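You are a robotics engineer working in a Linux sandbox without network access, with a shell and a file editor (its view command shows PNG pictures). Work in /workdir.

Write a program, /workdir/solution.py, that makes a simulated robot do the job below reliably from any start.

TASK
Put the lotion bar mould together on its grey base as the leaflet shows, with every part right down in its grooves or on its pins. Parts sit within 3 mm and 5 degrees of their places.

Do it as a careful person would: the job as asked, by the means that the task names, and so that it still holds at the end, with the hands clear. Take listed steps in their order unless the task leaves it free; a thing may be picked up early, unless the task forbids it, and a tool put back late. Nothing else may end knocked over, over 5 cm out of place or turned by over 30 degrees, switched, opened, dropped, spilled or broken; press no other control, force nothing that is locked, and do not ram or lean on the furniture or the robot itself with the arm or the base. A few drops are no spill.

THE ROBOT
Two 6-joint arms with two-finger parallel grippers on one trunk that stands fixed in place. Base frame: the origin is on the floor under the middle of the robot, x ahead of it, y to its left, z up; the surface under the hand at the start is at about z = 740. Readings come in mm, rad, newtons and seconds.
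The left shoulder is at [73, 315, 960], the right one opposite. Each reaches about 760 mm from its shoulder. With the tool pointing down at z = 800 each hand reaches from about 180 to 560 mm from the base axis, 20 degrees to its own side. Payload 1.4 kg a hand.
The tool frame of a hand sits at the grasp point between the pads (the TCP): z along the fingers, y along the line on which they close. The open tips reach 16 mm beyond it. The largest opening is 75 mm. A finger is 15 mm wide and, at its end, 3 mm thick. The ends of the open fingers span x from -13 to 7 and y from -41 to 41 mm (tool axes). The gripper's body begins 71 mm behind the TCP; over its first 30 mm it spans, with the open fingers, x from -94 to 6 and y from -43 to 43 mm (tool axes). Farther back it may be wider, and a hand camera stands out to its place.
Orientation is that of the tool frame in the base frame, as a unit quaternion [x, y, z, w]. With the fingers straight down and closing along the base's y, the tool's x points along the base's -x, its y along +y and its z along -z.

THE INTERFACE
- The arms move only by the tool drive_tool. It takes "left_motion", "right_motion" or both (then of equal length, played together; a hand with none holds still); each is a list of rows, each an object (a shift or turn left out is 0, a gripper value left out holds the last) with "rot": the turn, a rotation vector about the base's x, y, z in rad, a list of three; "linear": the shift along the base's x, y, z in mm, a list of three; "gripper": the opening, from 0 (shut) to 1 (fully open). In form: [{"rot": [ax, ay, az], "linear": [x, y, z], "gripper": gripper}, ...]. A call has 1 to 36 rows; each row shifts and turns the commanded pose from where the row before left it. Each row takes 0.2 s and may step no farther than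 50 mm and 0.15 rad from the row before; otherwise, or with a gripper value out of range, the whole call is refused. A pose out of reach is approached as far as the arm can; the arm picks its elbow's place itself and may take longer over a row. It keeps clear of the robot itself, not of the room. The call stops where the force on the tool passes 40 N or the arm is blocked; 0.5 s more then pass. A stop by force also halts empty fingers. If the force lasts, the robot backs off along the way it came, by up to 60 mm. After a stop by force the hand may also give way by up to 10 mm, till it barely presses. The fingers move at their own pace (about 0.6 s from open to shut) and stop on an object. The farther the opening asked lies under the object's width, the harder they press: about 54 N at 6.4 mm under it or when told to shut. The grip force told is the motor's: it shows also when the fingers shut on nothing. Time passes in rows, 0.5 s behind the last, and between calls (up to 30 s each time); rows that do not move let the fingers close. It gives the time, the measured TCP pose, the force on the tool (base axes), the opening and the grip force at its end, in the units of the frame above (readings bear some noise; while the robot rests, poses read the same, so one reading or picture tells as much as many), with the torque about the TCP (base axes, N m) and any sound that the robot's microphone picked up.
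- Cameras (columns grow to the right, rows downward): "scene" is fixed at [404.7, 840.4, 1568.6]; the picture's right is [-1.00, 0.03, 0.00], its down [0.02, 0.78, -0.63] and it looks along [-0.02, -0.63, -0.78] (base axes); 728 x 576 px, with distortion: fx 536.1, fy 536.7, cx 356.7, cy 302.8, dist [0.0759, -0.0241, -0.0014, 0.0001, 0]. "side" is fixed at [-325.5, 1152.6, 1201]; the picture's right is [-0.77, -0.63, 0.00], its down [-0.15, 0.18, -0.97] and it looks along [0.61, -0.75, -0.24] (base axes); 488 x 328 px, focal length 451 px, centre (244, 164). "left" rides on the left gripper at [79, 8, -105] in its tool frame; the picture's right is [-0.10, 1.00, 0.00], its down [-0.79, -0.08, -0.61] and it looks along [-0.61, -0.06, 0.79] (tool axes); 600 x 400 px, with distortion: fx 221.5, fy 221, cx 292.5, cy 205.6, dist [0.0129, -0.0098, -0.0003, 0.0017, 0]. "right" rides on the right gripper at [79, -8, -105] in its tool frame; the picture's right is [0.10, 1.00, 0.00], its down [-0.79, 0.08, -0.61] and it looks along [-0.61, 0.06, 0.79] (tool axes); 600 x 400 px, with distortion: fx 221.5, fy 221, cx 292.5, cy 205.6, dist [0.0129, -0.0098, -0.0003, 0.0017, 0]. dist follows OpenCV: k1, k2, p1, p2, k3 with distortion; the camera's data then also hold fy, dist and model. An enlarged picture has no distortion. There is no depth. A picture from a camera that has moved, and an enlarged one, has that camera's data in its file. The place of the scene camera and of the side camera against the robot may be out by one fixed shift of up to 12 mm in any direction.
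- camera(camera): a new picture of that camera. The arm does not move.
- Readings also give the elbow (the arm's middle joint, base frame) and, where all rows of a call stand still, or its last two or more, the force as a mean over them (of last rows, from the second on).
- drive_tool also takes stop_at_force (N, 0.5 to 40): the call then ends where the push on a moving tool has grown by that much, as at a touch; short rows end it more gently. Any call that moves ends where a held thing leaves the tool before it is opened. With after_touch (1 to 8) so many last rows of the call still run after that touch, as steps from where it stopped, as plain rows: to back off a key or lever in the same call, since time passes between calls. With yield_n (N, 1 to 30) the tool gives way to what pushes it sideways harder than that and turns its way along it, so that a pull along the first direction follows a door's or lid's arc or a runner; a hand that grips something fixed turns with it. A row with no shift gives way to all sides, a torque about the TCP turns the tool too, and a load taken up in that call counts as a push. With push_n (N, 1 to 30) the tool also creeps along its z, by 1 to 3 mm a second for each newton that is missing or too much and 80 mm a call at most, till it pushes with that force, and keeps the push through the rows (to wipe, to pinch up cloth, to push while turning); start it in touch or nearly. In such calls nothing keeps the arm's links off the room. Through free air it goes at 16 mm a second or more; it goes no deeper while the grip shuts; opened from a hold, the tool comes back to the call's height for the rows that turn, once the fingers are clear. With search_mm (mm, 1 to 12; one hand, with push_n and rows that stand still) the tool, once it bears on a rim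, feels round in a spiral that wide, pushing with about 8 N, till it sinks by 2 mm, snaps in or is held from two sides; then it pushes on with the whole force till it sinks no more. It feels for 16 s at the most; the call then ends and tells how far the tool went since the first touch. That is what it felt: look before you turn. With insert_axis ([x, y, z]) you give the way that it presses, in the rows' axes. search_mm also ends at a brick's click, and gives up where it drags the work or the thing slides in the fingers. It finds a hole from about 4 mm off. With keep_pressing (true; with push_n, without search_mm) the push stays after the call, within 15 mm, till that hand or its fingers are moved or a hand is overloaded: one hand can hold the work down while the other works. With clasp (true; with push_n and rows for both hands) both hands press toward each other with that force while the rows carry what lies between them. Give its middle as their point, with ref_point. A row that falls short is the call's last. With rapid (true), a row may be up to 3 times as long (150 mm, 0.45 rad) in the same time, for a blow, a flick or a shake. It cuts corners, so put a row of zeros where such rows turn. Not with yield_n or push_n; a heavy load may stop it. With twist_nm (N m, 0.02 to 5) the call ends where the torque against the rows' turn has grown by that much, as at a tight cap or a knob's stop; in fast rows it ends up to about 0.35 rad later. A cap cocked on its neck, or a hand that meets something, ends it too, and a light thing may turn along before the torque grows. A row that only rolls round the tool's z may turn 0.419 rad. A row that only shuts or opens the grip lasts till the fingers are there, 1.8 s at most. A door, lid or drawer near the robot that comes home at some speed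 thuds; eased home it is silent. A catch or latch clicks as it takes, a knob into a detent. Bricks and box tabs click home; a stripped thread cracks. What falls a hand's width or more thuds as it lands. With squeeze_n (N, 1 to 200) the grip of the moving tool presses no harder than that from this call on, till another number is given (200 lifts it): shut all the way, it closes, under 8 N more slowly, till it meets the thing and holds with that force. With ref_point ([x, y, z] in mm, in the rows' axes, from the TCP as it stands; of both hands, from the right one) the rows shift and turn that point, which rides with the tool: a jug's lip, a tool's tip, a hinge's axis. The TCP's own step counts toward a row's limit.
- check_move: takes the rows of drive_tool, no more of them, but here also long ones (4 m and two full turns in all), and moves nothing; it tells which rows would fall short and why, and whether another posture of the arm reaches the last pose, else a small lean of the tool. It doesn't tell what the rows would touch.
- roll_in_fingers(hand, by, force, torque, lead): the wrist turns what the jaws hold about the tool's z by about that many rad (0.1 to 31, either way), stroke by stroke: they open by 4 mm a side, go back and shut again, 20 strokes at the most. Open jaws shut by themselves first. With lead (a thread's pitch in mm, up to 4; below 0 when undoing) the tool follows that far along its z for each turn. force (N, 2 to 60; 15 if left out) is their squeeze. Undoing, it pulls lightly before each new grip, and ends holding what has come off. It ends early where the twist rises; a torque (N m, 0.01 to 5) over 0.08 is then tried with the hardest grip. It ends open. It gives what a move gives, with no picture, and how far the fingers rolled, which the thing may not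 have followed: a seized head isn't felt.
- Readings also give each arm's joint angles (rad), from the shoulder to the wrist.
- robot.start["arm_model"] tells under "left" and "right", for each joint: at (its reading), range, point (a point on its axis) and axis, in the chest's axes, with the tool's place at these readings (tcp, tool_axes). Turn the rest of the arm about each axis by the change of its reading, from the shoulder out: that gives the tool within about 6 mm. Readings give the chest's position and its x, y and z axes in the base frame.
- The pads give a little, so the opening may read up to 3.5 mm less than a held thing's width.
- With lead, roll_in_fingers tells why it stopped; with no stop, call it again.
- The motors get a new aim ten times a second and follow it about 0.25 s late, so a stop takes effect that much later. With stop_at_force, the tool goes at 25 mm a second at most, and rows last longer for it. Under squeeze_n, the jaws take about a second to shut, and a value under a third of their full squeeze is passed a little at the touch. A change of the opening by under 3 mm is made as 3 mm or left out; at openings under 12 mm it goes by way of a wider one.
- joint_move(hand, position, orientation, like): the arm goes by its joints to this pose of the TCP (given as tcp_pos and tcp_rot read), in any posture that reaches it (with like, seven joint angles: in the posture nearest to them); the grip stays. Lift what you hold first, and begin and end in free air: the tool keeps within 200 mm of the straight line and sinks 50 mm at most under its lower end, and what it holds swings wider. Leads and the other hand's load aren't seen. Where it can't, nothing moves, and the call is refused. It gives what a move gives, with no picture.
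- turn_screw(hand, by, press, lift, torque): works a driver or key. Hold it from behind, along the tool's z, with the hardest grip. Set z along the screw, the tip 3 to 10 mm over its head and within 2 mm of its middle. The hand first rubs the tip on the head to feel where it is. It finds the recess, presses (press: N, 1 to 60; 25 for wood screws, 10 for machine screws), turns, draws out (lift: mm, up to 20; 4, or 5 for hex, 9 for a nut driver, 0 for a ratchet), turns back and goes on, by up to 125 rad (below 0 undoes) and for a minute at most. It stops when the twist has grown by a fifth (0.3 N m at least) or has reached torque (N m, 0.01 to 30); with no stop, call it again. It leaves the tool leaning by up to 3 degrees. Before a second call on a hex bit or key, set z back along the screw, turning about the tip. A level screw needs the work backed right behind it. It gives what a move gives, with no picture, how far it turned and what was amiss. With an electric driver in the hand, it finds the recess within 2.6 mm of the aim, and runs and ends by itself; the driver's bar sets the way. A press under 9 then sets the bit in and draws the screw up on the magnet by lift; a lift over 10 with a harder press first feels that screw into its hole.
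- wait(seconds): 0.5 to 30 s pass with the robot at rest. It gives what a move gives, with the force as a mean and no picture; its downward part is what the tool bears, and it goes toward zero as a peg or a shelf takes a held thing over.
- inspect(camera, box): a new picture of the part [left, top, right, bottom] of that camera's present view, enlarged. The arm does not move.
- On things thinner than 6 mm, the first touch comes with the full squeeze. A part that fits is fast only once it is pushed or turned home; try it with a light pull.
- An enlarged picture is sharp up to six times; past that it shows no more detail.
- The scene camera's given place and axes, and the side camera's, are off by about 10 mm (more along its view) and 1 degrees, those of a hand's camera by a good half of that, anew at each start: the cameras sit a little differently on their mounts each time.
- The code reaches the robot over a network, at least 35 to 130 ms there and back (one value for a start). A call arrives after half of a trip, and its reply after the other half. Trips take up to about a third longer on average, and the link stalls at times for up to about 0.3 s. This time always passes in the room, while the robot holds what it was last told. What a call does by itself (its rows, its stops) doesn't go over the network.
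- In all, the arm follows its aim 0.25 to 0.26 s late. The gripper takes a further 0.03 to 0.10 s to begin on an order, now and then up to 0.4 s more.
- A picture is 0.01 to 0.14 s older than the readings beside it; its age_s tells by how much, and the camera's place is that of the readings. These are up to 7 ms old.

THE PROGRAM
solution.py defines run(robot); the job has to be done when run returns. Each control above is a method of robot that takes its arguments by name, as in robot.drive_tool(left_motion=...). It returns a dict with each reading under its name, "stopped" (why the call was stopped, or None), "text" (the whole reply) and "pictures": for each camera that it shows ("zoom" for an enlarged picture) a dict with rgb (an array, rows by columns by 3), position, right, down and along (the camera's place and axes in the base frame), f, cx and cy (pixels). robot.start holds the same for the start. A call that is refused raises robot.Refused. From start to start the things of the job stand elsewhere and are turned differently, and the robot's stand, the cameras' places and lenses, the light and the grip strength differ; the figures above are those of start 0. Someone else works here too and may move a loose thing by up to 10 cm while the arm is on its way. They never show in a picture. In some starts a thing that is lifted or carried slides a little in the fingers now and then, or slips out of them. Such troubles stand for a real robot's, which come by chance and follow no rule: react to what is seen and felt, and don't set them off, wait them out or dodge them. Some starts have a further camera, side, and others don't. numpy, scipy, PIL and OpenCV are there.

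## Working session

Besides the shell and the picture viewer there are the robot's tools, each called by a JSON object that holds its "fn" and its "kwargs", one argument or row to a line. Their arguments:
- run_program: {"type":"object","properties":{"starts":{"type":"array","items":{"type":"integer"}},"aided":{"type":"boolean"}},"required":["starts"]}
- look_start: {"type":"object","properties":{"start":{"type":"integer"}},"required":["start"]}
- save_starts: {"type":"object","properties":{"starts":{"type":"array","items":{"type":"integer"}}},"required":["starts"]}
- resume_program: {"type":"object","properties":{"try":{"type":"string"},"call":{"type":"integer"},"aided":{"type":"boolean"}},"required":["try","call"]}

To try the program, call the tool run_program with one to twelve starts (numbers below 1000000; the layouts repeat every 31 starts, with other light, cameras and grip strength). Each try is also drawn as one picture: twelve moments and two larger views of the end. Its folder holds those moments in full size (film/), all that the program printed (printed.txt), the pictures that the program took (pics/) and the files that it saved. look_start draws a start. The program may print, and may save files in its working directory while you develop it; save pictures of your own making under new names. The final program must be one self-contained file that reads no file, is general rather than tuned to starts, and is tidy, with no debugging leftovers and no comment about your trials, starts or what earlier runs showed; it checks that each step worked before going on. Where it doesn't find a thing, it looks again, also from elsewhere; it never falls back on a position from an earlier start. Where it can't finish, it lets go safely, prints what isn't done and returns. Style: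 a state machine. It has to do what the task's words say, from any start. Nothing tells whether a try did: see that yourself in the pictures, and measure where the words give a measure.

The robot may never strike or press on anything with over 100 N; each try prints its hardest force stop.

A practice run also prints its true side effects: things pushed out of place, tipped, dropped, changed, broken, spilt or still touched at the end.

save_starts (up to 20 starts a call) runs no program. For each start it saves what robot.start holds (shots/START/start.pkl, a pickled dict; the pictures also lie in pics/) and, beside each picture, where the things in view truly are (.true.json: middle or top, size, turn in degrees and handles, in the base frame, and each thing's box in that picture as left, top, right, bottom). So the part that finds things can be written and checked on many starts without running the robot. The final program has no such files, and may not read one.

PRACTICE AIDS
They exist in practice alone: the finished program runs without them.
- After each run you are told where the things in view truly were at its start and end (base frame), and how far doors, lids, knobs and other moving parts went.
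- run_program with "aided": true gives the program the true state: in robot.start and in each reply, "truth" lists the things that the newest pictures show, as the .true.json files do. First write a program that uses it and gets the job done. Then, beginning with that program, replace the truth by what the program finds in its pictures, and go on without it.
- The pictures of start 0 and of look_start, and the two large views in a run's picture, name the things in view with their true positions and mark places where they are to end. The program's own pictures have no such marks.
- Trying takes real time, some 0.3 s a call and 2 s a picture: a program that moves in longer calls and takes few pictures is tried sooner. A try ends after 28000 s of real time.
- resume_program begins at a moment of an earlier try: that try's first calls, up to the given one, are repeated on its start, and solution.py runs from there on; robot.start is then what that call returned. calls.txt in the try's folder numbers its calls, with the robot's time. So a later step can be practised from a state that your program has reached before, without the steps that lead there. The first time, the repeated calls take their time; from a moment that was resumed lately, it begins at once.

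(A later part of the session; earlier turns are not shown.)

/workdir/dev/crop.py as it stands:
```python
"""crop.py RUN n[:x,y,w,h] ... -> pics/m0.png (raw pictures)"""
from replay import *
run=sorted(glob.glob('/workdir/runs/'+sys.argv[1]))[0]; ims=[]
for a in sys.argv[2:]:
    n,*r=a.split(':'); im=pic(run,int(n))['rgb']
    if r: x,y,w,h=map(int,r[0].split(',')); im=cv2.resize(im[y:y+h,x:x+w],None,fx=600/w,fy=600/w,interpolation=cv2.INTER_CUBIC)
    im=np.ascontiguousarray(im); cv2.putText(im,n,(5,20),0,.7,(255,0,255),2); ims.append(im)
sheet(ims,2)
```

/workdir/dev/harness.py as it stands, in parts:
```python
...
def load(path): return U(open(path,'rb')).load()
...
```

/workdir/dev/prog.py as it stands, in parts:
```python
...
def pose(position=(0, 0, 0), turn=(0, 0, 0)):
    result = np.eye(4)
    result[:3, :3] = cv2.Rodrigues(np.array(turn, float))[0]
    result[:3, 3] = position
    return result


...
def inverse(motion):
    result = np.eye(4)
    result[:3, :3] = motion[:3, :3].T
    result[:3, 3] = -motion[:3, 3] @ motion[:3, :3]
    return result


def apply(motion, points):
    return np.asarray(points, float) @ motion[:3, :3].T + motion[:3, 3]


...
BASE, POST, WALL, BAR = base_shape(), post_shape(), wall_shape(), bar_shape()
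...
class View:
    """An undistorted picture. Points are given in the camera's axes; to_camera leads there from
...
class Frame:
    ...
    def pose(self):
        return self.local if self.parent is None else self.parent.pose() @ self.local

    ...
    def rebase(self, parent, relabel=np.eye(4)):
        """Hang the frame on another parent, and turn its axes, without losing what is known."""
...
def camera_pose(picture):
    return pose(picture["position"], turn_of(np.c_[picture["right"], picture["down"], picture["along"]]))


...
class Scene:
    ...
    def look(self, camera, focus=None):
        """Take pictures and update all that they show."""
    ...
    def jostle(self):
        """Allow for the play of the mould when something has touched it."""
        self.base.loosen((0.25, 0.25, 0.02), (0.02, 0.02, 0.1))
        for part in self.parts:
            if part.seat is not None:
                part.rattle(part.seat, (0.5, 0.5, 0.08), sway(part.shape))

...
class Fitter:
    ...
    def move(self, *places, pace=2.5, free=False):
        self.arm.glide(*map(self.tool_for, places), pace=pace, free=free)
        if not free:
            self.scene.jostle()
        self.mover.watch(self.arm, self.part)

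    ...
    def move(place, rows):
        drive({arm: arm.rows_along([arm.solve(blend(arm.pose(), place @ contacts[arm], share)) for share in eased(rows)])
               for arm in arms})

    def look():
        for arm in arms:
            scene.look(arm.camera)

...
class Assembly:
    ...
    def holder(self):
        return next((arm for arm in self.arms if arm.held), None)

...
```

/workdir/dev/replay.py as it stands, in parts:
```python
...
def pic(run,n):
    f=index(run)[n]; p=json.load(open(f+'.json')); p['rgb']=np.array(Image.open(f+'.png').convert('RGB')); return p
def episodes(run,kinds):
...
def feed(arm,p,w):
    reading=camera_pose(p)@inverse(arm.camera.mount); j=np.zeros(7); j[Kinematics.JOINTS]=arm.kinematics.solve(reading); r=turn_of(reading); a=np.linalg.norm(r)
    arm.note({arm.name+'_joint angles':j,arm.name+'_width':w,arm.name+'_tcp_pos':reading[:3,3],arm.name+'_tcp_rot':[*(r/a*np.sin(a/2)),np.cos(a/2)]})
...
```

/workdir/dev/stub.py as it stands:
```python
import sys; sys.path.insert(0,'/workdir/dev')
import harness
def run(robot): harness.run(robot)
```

View /workdir/runs/026_start16/film.png

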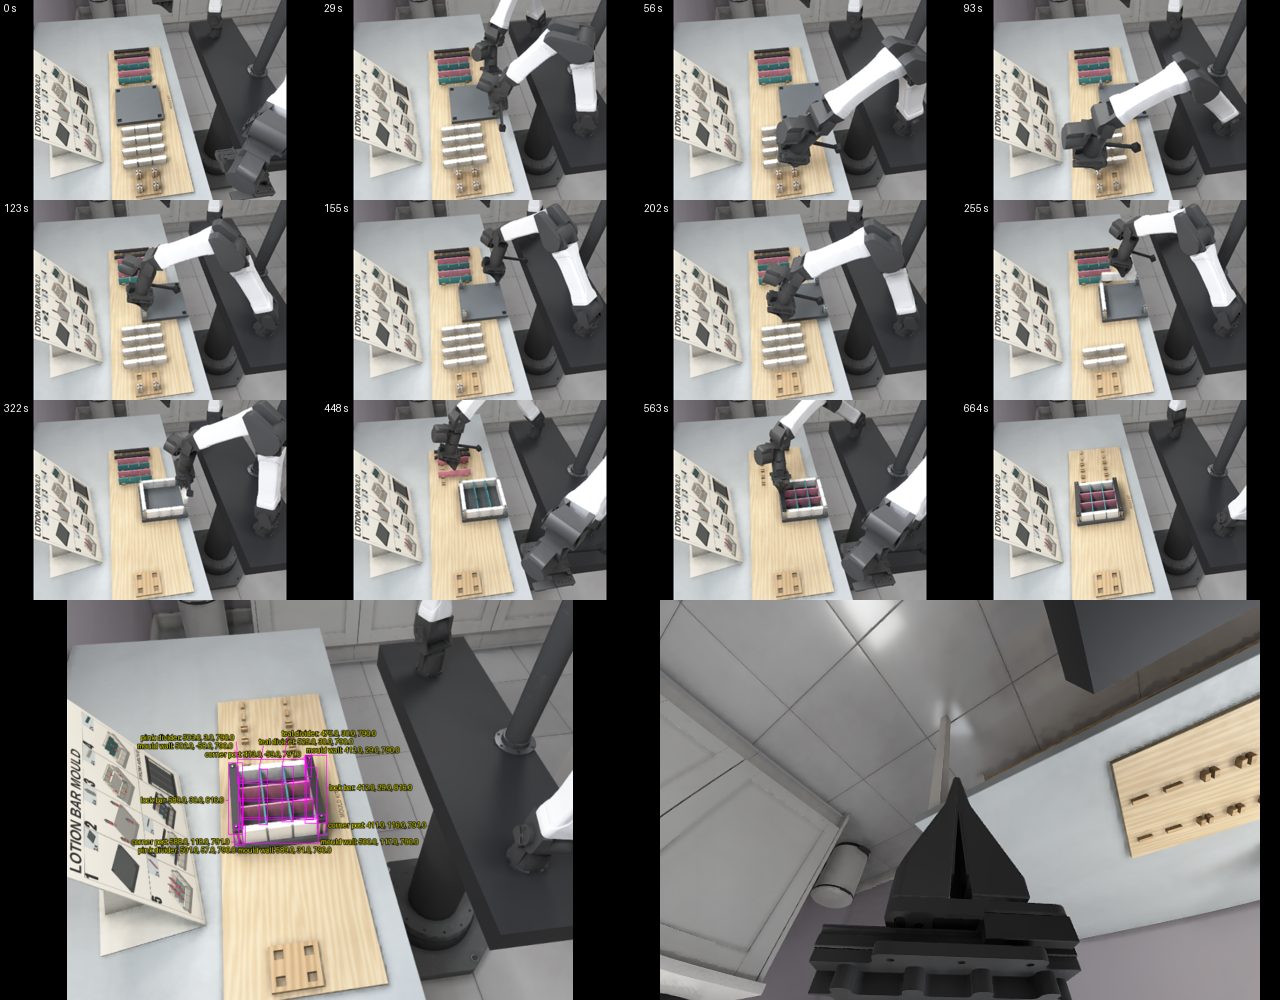

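```bash
cd /workdir; awk '$0 ~ /inspect/ {print $1,$2,$3,$4,$5,$6}' runs/026_start16/calls.txt | awk '$1>500 && $1<650' | awk '{printf "%s ", $0; if (NR%4==0) print ""}' | cut -c1-200 | head -30
```

```text
502 449.7 s inspect   503 449.8 s inspect   505 450.9 s inspect   506 450.9 s inspect   
508 452.0 s inspect   509 452.1 s inspect   512 458.5 s inspect   513 458.5 s inspect   
515 460.5 s inspect   516 460.6 s inspect   518 461.8 s inspect   519 461.9 s inspect   
521 463.9 s inspect   522 463.9 s inspect   524 465.3 s inspect   525 465.4 s inspect   
527 467.4 s inspect   528 467.5 s inspect   530 470.7 s inspect   531 470.7 s inspect   
533 471.9 s inspect   534 472.0 s inspect   536 473.2 s inspect   537 473.3 s inspect   
539 475.4 s inspect   540 475.4 s inspect   542 479.7 s inspect   543 479.8 s inspect   
545 482.9 s inspect   546 482.9 s inspect   548 484.0 s inspect   549 484.1 s inspect   
551 486.1 s inspect   552 486.2 s inspect   554 487.3 s inspect   555 487.3 s inspect   
558 494.1 s inspect   559 494.2 s inspect   561 496.4 s inspect   562 496.5 s inspect   
564 499.0 s inspect   565 499.0 s inspect   567 501.1 s inspect   568 501.2 s inspect   
570 502.6 s inspect   571 502.7 s inspect   573 504.6 s inspect   574 504.6 s inspect   
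576 507.5 s inspect   577 507.6 s inspect   579 511.6 s inspect   580 511.7 s inspect   
582 518.1 s inspect   583 518.1 s inspect   585 519.8 s inspect   586 519.9 s inspect   
588 521.7 s inspect   589 521.7 s inspect   591 524.0 s inspect   592 524.0 s inspect   
594 529.0 s inspect   595 529.1 s inspect   597 533.0 s inspect   598 533.0 s inspect   
600 535.2 s inspect   601 535.3 s inspect   603 536.4 s inspect   604 536.4 s inspect   
607 544.1 s inspect   608 544.1 s inspect   610 546.5 s inspect   611 546.5 s inspect   
613 548.4 s inspect   614 548.4 s inspect   616 551.0 s inspect   617 551.0 s inspect   
619 553.1 s inspect   620 553.1 s inspect   622 556.0 s inspect   623 556.1 s inspect   
625 563.0 s inspect   626 563.0 s inspect   628 565.1 s inspect   629 565.2 s inspect   
631 567.1 s inspect   632 567.1 s inspect   634 569.0 s inspect   635 569.0 s inspect   
637 571.8 s inspect   638 571.8 s inspect   641 581.7 s inspect   642 581.7 s inspect   
644 586.5 s inspect   645 586.5 s inspect   648 594.0 s inspect   649 594.1 s inspect   
```

```bash
cd /workdir/dev; python3 crop.py 026_start16 568 574 577 580 586 592
```

```text
(no output)
```

View /workdir/pics/m0.png

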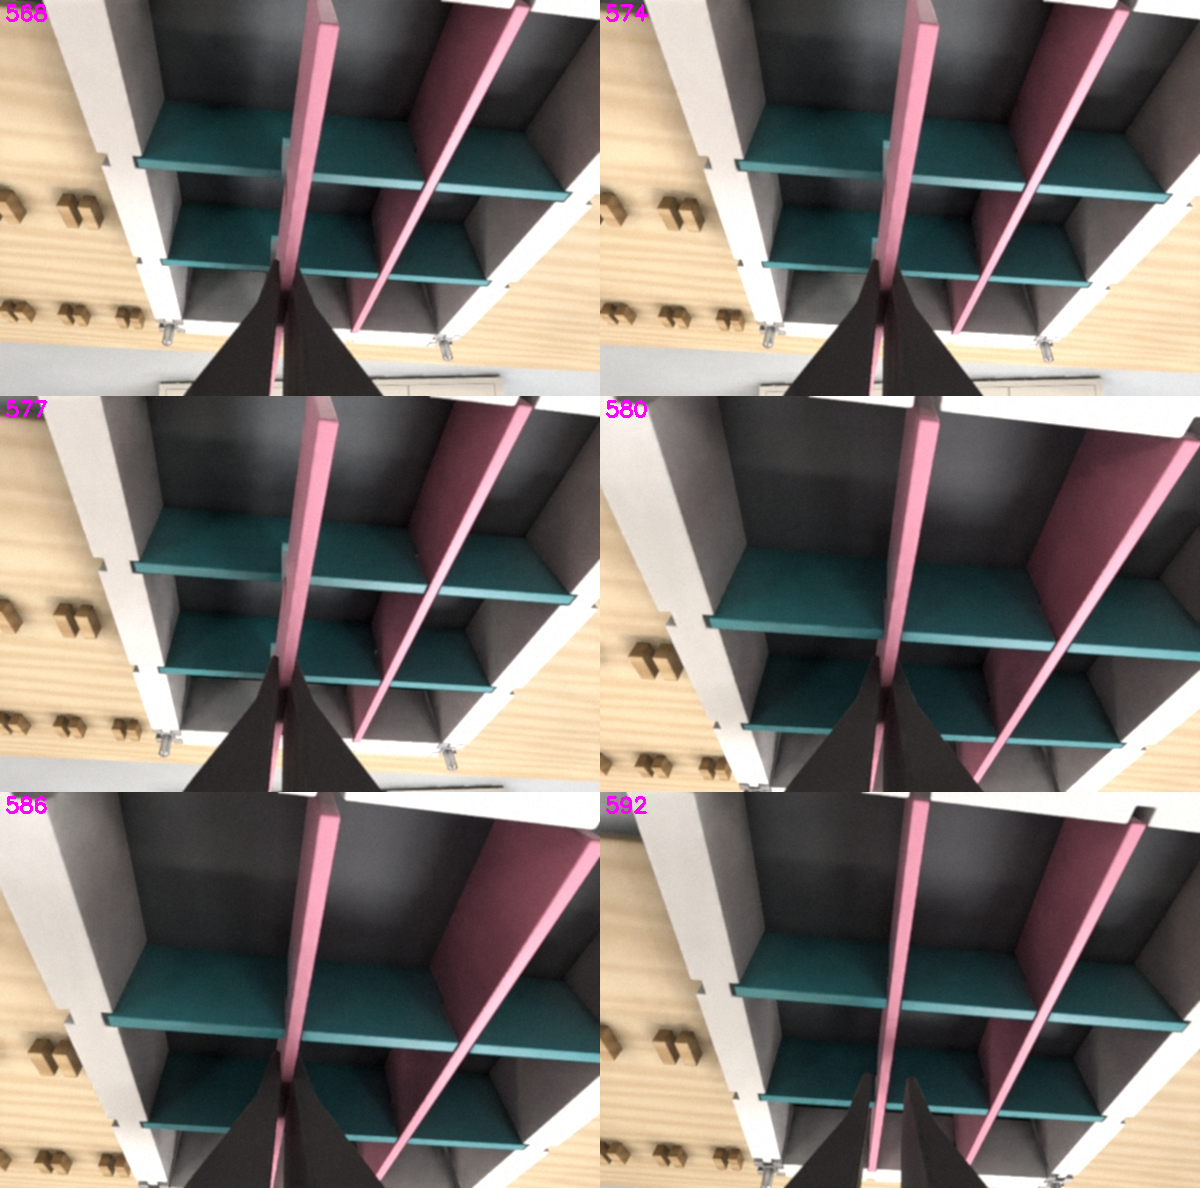

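```bash
cd /workdir; cp dev/stub.py solution.py; ls runs/025_start10/pics | sed 's/^[0-9]*_//' | sort | uniq -c; ls runs/025_start10; python3 -c "
import json,glob
f=sorted(glob.glob('/workdir/shots/0/pics/*.true.json'))[0]; print(json.dumps(json.load(open(f)))[:700])"
```

```text
      1 left.json
      1 left.png
      1 right.json
      1 right.png
      1 scene.json
      1 scene.png
      1 side.json
      1 side.png
    679 zoom.json
    679 zoom.png
calls.txt
ck
film
film.png
log.txt
look
pics
printed.txt
solution.py
{"time_s": 0.0, "things": [{"name": "corner post", "centre": [424.0, 472.0, 782.0], "size": [16.0, 16.0, 67.0], "yaw": -90.0, "tilt": 0, "foot_top_z": [749.0, 816.0], "box": [272, 228, 283, 255]}, {"name": "corner post", "centre": [424.0, 424.0, 782.0], "size": [16.0, 16.0, 67.0], "yaw": -90.0, "tilt": 0, "foot_top_z": [749.0, 816.0], "box": [245, 230, 259, 257]}, {"name": "corner post", "centre": [480.0, 472.0, 782.0], "size": [16.0, 16.0, 67.0], "yaw": -90.0, "tilt": 0, "foot_top_z": [749.0, 816.0], "box": [277, 248, 286, 275]}, {"name": "corner post", "centre": [480.0, 424.0, 782.0], "size": [16.0, 16.0, 67.0], "yaw": -90.0, "tilt": 0, "foot_top_z": [749.0, 816.0], "box": [252, 249, 264, 
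```

```bash
cd /workdir/dev; cat > bite.py <<'EOF'
"""bite.py RUNGLOB kinds [code]: engagement of both ends through each fit and release"""
from replay import *
class R: Refused=KeyError; n=0
harness.RB=R
def measure(S,part,goal):
    out=[]; place=inverse(S.base.pose()@goal)@part.pose(); kind=POST if part.shape is WALL else WALL
    for end in(-1,1):
        nominal=apply(goal,(end*87,0,42)); sup=min((p for p in S.parts if p.shape is kind and p.seat is not None),key=lambda b:np.linalg.norm(b.seat[:2,3]-nominal[:2]))
        m=apply(inverse(goal)@sup.local@inverse(sup.seat),nominal); h=apply(place,(end*82,0,0))[2]
        e=apply(place,(end*part.shape.high[0],0,np.clip(42-h,0,42))); out+=[7.9-end*(m[0]-e[0]),e[1]-m[1],sup]
    return place,out
def shake(S,sups): pass
def episode(e):
    run=e['run']; A=harness.load(f"{run}/ck/{e['fit']:04d}_fit.pkl"); S=A.scene; arm=A.holder(); part=arm.held; cam=arm.camera; goal=A.move.goal
    part.rebase(arm,A.move.relabel); cam.region_around=lambda p:0; res=[]; k=0; sups=measure(S,part,goal)[1][2::3]
    for n,w in e['looks']:
        if n<=e['fit']: continue
        ps=[pic(run,n-1),pic(run,n)]; it=iter(ps); k+=1
        def picture(region=None):
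            p=next(it); arm.reading=camera_pose(p)@inverse(cam.mount); return View(p)
        cam.picture=picture; feed(arm,ps[0],w)
        if k>2: S.jostle(); shake(S,sups)
        S.look(cam,0); place,o=measure(S,part,goal); res.append((n,place,o,[s.match for s in sups]))
    return res
if __name__=='__main__':
    exec(sys.argv[3] if len(sys.argv)>3 else '')
    for run in sorted(glob.glob('/workdir/runs/'+sys.argv[1])):
        for e in episodes(run,sys.argv[2].split(',')):
            try: r=[x for x in episode(e) if x[1][2,3]<46]
            except Trouble as t: print(run[-7:],e['fit'],'TROUBLE'); continue
            print(run[-7:],e['name'][0],e['fit'],' | '.join('z%2.0f %4.1f %4.1f'%(p[2,3],o[0],o[3]) for n,p,o,m in r[:3]+r[3:][-2:]),'x%.1f y%.1f %.1f m%.2f %.2f'%(r[-1][1][0,3],r[-1][2][1],r[-1][2][4],*r[-1][3]),flush=True)
EOF
(python3 bite.py '025_start[0-3]*' teal,pink > /tmp/b1.txt &  python3 bite.py '025_start[4-9]*' teal,pink > /tmp/b2.txt; wait); cat /tmp/b1.txt /tmp/b2.txt | cut -c1-150
```

```text
_start0 t 620 z46  1.0  4.1 | z43  3.4  2.0 | z37  3.3  2.1 | z 1  2.5  2.7 x0.2 y-0.4 -0.3 m0.97 0.67
_start0 t 669 z44  1.7  3.2 | z40  3.5  1.5 | z34  3.2  1.8 | z 1  2.5  2.1 x-0.1 y-0.5 -0.2 m0.95 0.80
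_start0 p 728 z44  1.6  3.5 | z40  4.3  1.0 | z36  3.7  1.6 | z 1  2.8  2.4 x-0.2 y-0.4 -0.6 m0.91 0.81
_start0 p 768 z45  2.3  1.8 | z42  3.7  0.6 | z34  3.2  1.4 | z 1  2.5  2.0 x-0.1 y-0.0 0.6 m0.98 0.87
_start1 t 450 z45  1.5  3.1 | z42  3.5  1.1 | z36  3.4  1.5 | z 1  2.0  2.8 x0.2 y-0.5 -0.1 m0.99 0.76
_start1 t 493 z45  1.0  3.3 | z40  3.6  0.8 | z35  3.5  1.1 | z 1  1.9  2.7 x0.5 y-0.4 -0.4 m0.99 0.54
_start1 p 533 z43  0.0  4.5 | z40 -0.1  2.7 | z36 -0.2  3.2 | z33  3.2  1.7 | z 1  2.8  2.1 x-0.1 y-0.4 0.3 m1.00 0.93
_start1 p 576 z44  1.6  3.0 | z41  4.3  0.6 | z33  4.1  0.7 | z 1  3.3  1.6 x-0.9 y-0.6 -0.9 m0.99 0.82
start10 t 416 z45  2.2  3.0 | z41  3.4  2.0 | z35  3.4  2.2 | z 1  2.9  2.6 x0.3 y-0.4 0.6 m0.91 0.51
start10 t 459 z43  2.4  3.1 | z41  3.6  1.8 | z35  3.7  1.8 | z 1  2.9  2.5 x0.2 y-0.1 1.1 m0.96 0.49
start10 p 499 z44  2.5  2.7 | z40  3.7  1.9 | z36  3.6  2.0 | z 1  3.3  2.3 x-0.4 y-0.4 -0.6 m0.95 0.96
start10 p 548 z45  0.2  4.8 | z44  0.1  3.6 | z35 -0.0  3.2 | z 4 -0.4  3.6 | z 2 -1.3  3.9 x1.5 y0.7 1.1 m0.94 0.32
start10 p 612 z44  3.6  0.2 | z40  3.5  0.9 | z33  3.4  1.0 | z13  2.3  2.0 | z 1  1.7  2.7 x0.7 y-0.1 -0.2 m0.97 0.91
start11 t 413 z45  1.0  3.5 | z42  3.3  0.9 | z35  3.2  1.5 | z 1  2.6  2.1 x-0.1 y-0.5 0.1 m0.94 0.63
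start11 t 456 z45  1.5  2.8 | z40  3.3  1.4 | z34  2.0  2.7 | z 0  1.8  2.8 x0.6 y-0.4 -0.2 m0.98 0.53
start11 p 511 z45  3.0  1.5 | z42  3.4  1.4 | z33  3.3  1.6 | z14  2.9  2.1 | z 1  2.2  2.8 x0.6 y0.2 0.3 m0.98 0.94
start11 p 566 z45  1.5  2.6 | z42  3.4  0.7 | z36  3.2  1.3 | z 0  2.5  2.0 x0.1 y-0.1 0.2 m0.99 0.71
start12 t 419 z46  1.2  4.1 | z43  3.1  2.2 | z37  3.0  2.7 | z 5  0.9  4.1 | z 5  0.1  4.6 x2.8 y0.2 0.1 m0.94 0.85
start12 t 492 z44  1.7  3.7 | z41  3.4  1.7 | z34  3.3  2.3 | z 1  3.1  1.9 x-0.2 y-0.3 1.0 m0.97 0.48
start12 t 542 z45  2.0  3.3 | z41  3.4  1.7 | z34  3.3  1.6 | z 0  3.2  1.7 x-1.0 y0.2 0.5 m0.92 0.76
start12 p 589 z42  2.7  2.0 | z39  3.5  1.2 | z34  3.5  1.2 | z 1  2.8  2.0 x-0.3 y-0.0 -0.1 m0.98 0.82
start12 p 630 z43  0.8  3.6 | z39  0.5  4.5 | z35  3.7  1.2 | z 1  2.1  2.7 x0.3 y0.5 -0.1 m0.98 0.52
_start2 t 489 z45  2.1  2.1 | z42  3.5  1.0 | z37  2.8  2.1 | z 1  2.1  2.7 x0.4 y0.1 -0.3 m0.96 0.66
_start2 t 535 z45  1.1  3.3 | z42  3.3  1.3 | z35  3.3  1.5 | z 0  2.6  2.0 x-0.1 y0.3 1.0 m0.93 0.74
_start2 p 593 z46  1.5  3.6 | z41  3.6  1.9 | z34  3.6  1.8 | z 1  2.8  2.7 x-0.5 y-0.4 -0.4 m0.95 0.95
_start2 p 636 z44  1.7  3.4 | z40  3.7  1.6 | z34  3.6  1.6 | z 1  2.4  2.8 x0.4 y-0.0 0.2 m0.98 0.87
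start24 t 419 z44  3.1  1.1 | z41  3.4  0.4 | z34  3.3  0.7 | z 1  3.2  1.5 x-0.9 y-0.3 -0.8 m0.94 0.53
start24 t 460 z43  1.6  3.4 | z40  3.3  1.8 | z38  3.2  1.8 | z34  2.7  2.4 | z 1  2.3  3.0 x0.2 y-0.4 -0.4 m0.81 0.78
start24 p 510 z44  2.2  3.6 | z40  3.5  2.0 | z35  3.3  2.3 | z11  2.8  2.0 | z 0  2.0  3.0 x0.4 y-0.5 -0.3 m0.89 0.77
start24 p 563 z43  3.2  1.6 | z35  3.1  2.2 | z 1  2.7  5.7 x0.1 y-0.4 0.5 m0.83 0.60
_start3 t 647 z43  2.2  3.4 | z39  3.4  1.8 | z36  3.1  2.3 | z 1  2.0  3.4 x0.6 y-0.3 -0.1 m0.97 0.66
_start3 t 690 z41  2.1  3.3 | z41  3.3  1.7 | z35  3.2  1.8 | z 1  2.3  2.7 x0.4 y-0.4 0.2 m0.99 0.71
_start3 p 780 z43  3.3  1.8 | z42  3.5  1.3 | z35  3.5  1.6 | z 0  2.3  2.7 x0.1 y-0.5 0.4 m0.78 0.93
_start3 p 826 z45  0.4  4.3 | z41  2.2  3.2 | z34  3.8  1.6 | z 2  2.5  2.9 x0.0 y0.3 -0.3 m0.81 0.87
_start4 t 432 z44  2.6  3.3 | z41  3.4  1.9 | z35  3.3  2.4 | z 1  3.1  2.4 x-0.2 y-0.1 0.0 m0.95 0.71
_start4 t 499 z44  2.4  3.1 | z41  3.7  1.9 | z35  3.7  2.1 | z 1  2.5  3.0 x0.1 y-0.1 -0.3 m0.99 0.55
_start4 t 557 z44  1.0  4.6 | z40  3.6  1.6 | z35  3.5  1.7 | z 1  3.1  2.0 x-0.7 y-0.3 0.1 m0.98 0.72
_start4 p 798 z44  1.8  2.8 | z40  4.5  0.0 | z35  3.9  0.7 | z 2  3.1  1.6 x-0.3 y0.3 0.5 m0.87 0.95
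_start4 p 863 z44  2.1  2.2 | z41  3.7  0.8 | z34  3.8  0.6 | z 1  3.1  1.4 x-0.6 y-0.5 -0.3 m0.98 0.74
_start5 t 487 z45  0.1  4.5 | z39  3.4  1.7 | z32  3.5  1.1 | z 1  2.0  2.9 x0.6 y0.1 0.4 m0.94 0.53
_start5 t 530 z45  1.2  3.4 | z41  3.5  1.3 | z35  3.5  1.3 | z 1  2.0  2.9 x0.5 y-0.4 0.3 m0.92 0.74
_start5 p 576 z43  1.3  3.9 | z40  3.6  1.7 | z34  3.6  1.6 | z17  2.0  2.6 | z 1  1.4  3.0 x0.8 y0.3 0.4 m0.98 0.95
_start5 p 631 z44  2.0  2.2 | z40  3.9  0.5 | z34  3.4  1.0 | z 2  2.0  2.5 x0.4 y0.1 -0.7 m0.98 0.81
_start7 t 418 z43  2.8  2.1 | z42  3.4  1.7 | z33  3.4  1.9 | z 0  2.6  2.7 x-0.6 y0.5 0.0 m0.95 0.65
_start7 t 462 z46  2.3  2.8 | z42  3.1  2.1 | z36  3.1  2.3 | z 1  2.0  3.5 x1.0 y0.0 0.4 m0.82 0.73
_start7 p 512 z43  1.7  3.6 | z40  3.8  1.8 | z32  3.9  1.6 | z 1  3.2  2.4 x-0.2 y-0.4 -0.2 m0.84 0.90
_start7 p 556 z44  1.8  3.8 | z43  3.3  2.7 | z35  3.3  2.7 | z 1  2.2  3.7 x1.0 y0.5 0.1 m0.76 0.70
_start9 t 480 z41  3.5  2.2 | z35  3.4  2.3 | z 1  2.6  3.0 x0.5 y-0.4 -0.5 m0.94 0.61
_start9 t 523 z44  2.2  3.1 | z39  3.4  2.1 | z34  3.2  2.1 | z 0  2.4  2.8 x0.4 y0.3 1.2 m0.94 0.81
_start9 p 566 z45  0.7  4.9 | z41  3.4  2.5 | z35  3.0  2.9 | z 1  2.9  2.8 x0.3 y0.6 0.6 m0.99 0.96
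_start9 p 606 z43  3.0  2.4 | z39  3.5  1.9 | z34  3.4  2.0 | z 2  2.8  2.6 | z 1  2.4  2.8 x0.8 y-0.0 -0.0 m1.00 0.95
```

```bash
cd /workdir/dev; (python3 bite.py '025_start[039]' wall > /tmp/b1.txt &  python3 bite.py '025_start[039]' wall '
def shake(S,sups):
    for s in sups: s.loosen((.2,.2,.05),(1.5,1.5,.5) if s.shape is POST else (1,0,.2))' > /tmp/b2.txt; wait); cat /tmp/b1.txt; echo; cat /tmp/b2.txt | cut -c1-150
```

```text
_start0 w 241 z41  4.0  0.8 | z34  3.4  2.6 | z 1  3.2  2.9 x0.4 y0.6 0.1 m0.80 0.95
_start0 w 284 z43  3.4  2.6 | z38  6.9 -0.6 | z32  6.6 -0.5 | z 7 -0.3  1.1 | z 6 -1.1  1.4 x-2.1 y-0.1 0.9 m0.61 1.00
_start0 w 345 z43  3.5  2.4 | z38  6.3 -0.0 | z33  3.5  0.3 | z 7  0.9  1.0 | z 7  1.2  1.2 x-2.3 y-0.4 0.4 m0.20 0.00
_start0 w 409 z43  2.7  3.3 | z39  3.8  0.6 | z33  3.6  1.0 | z 7  3.8  1.2 | z 7  3.7  1.4 x-2.1 y0.1 0.4 m0.29 0.00
_start0 w 470 z41  3.7  2.6 | z39  3.8  1.3 | z32  3.6  1.6 | z 7  0.2  1.5 | z 7 -0.0  1.6 x-1.5 y0.2 -0.8 m0.78 0.00
_start0 w 532 z44  2.3  4.0 | z39  4.0  2.2 | z34  3.9  2.5 | z 1  3.6  2.9 x-0.4 y-0.4 -0.2 m0.82 0.00
_start0 w 576 z43  3.1  3.3 | z40  4.7  1.3 | z33  4.5  1.5 | z 0  3.2  2.9 x-0.2 y0.6 0.3 m0.80 0.51
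_start3 w 353 z45  2.7  3.3 | z41  3.9  1.3 | z35  3.3 -0.1 | z 0  3.9  2.7 x-0.3 y0.2 -0.0 m0.78 0.69
_start3 w 417 z43  2.1  3.6 | z39  3.8  0.8 | z33  3.7  0.4 | z 0  2.4  3.4 x0.7 y0.3 0.2 m0.75 0.87
_start3 w 478 z43  3.1  3.5 | z38  4.1  0.7 | z33  3.8  1.6 | z 8  0.8  2.4 | z 8  0.7  2.4 x-0.5 y0.1 -2.0 m0.79 0.60
_start3 w 548 z42  1.8  4.5 | z40  3.8  1.6 | z32  3.6  1.2 | z 0  3.7  2.6 x-0.6 y0.0 0.1 m0.80 0.00
_start3 w 603 z44  3.3  3.3 | z39  4.1  1.4 | z33  3.9  1.0 | z 1  3.8  2.3 x-0.6 y-0.2 -0.2 m0.68 0.74
_start9 w 271 z42  5.3  0.5 | z35  4.2  1.5 | z 1  3.1  3.0 x0.4 y-0.1 0.1 m0.54 0.74
_start9 w 323 z44  3.2  2.9 | z41  4.8  1.0 | z34  4.1  0.3 | z 1  1.9  3.0 x0.1 y-0.4 0.3 m0.50 0.66
_start9 w 372 z45  2.5  3.1 | z39  3.8 -0.8 | z33  3.6  0.4 | z 8  0.5  0.8 | z 8  0.1  1.0 x-2.1 y0.0 0.4 m0.61 0.25
_start9 w 436 z45  2.3  3.5 | z41  4.0  1.0 | z35  3.9  1.5 | z 1  2.9  3.3 x0.4 y0.6 0.1 m0.73 0.92

_start0 w 241 z41  3.9  0.6 | z34  3.5  2.8 | z 1  3.1  2.5 x0.5 y0.6 -1.9 m0.80 0.76
_start0 w 284 z43  3.4  2.7 | z38  3.9 -0.6 | z32  3.1 -0.6 | z 7 -0.3  1.0 | z 6 -1.1  1.3 x-2.2 y-0.0 1.0 m0.76 0.00
_start0 w 345 z43  3.6  2.4 | z38  3.9 -0.1 | z33  3.4  0.2 | z 7 -0.3  1.0 | z 7 -0.8  1.1 x-2.3 y-0.1 0.5 m0.76 0.00
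_start0 w 409 z43  2.7  3.3 | z39  3.8  0.6 | z33  3.5  1.0 | z 7 -0.3  1.1 | z 7 -0.9  1.4 x-2.1 y0.1 0.5 m0.76 0.00
_start0 w 470 z41  3.7  2.6 | z39  3.8  1.2 | z32  3.7  1.6 | z 7  0.2  1.4 | z 7 -0.0  1.5 x-1.6 y0.2 -0.9 m0.78 0.00
_start0 w 532 z44  2.3  4.0 | z39  4.0  2.1 | z34  3.9  2.7 | z 1  3.6  3.0 x-0.3 y-0.4 -0.3 m0.84 0.00
_start0 w 576 z43  3.3  3.3 | z40  4.6  1.2 | z33  4.5  1.5 | z 0  3.2  2.4 x-0.2 y0.5 -1.5 m0.81 0.96
_start3 w 353 z45  2.7  3.2 | z41  3.6  1.1 | z35  3.3 -0.2 | z 0  4.0  1.9 x-0.3 y0.3 0.1 m0.79 0.71
_start3 w 417 z43  2.1  3.6 | z39  3.8  0.9 | z33  3.6  0.3 | z 0  2.3  3.7 x0.7 y0.3 0.3 m0.73 0.70
_start3 w 478 z43  3.1  3.6 | z38  4.0  0.5 | z33  3.9  1.5 | z 8  0.6  1.9 | z 8  0.6  1.4 x-1.3 y0.1 -1.9 m0.81 0.60
_start3 w 548 z42  1.8  4.5 | z40  3.8  1.6 | z32  3.4  1.0 | z 0  3.6  2.6 x-0.6 y-0.0 0.1 m0.78 0.00
_start3 w 603 z44  3.3  3.3 | z39  4.1  1.4 | z33  3.9  0.9 | z 1  3.8  1.9 x-0.6 y-0.2 -0.2 m0.67 0.79
_start9 w 271 z41  4.4  0.6 | z35  3.9  1.5 | z 1  4.2  2.9 x0.4 y0.2 -1.0 m0.74 0.59
_start9 w 323 z44  3.3  2.9 | z41  4.4  0.9 | z34  4.1  0.2 | z 1  3.2  2.8 x0.2 y-0.2 -1.6 m0.58 0.67
_start9 w 372 z45  2.5  3.2 | z39  3.8 -0.8 | z33  3.5  0.4 | z 8  0.4 -0.2 | z 7  0.0 -0.3 x-2.1 y0.0 0.4 m0.65 0.60
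_start9 w 436 z45  2.3  3.4 | z41  4.0  0.8 | z35  4.0  1.5 | z 1  2.9  3.0 x0.4 y0.6 0.2 m0.73 0.84
```

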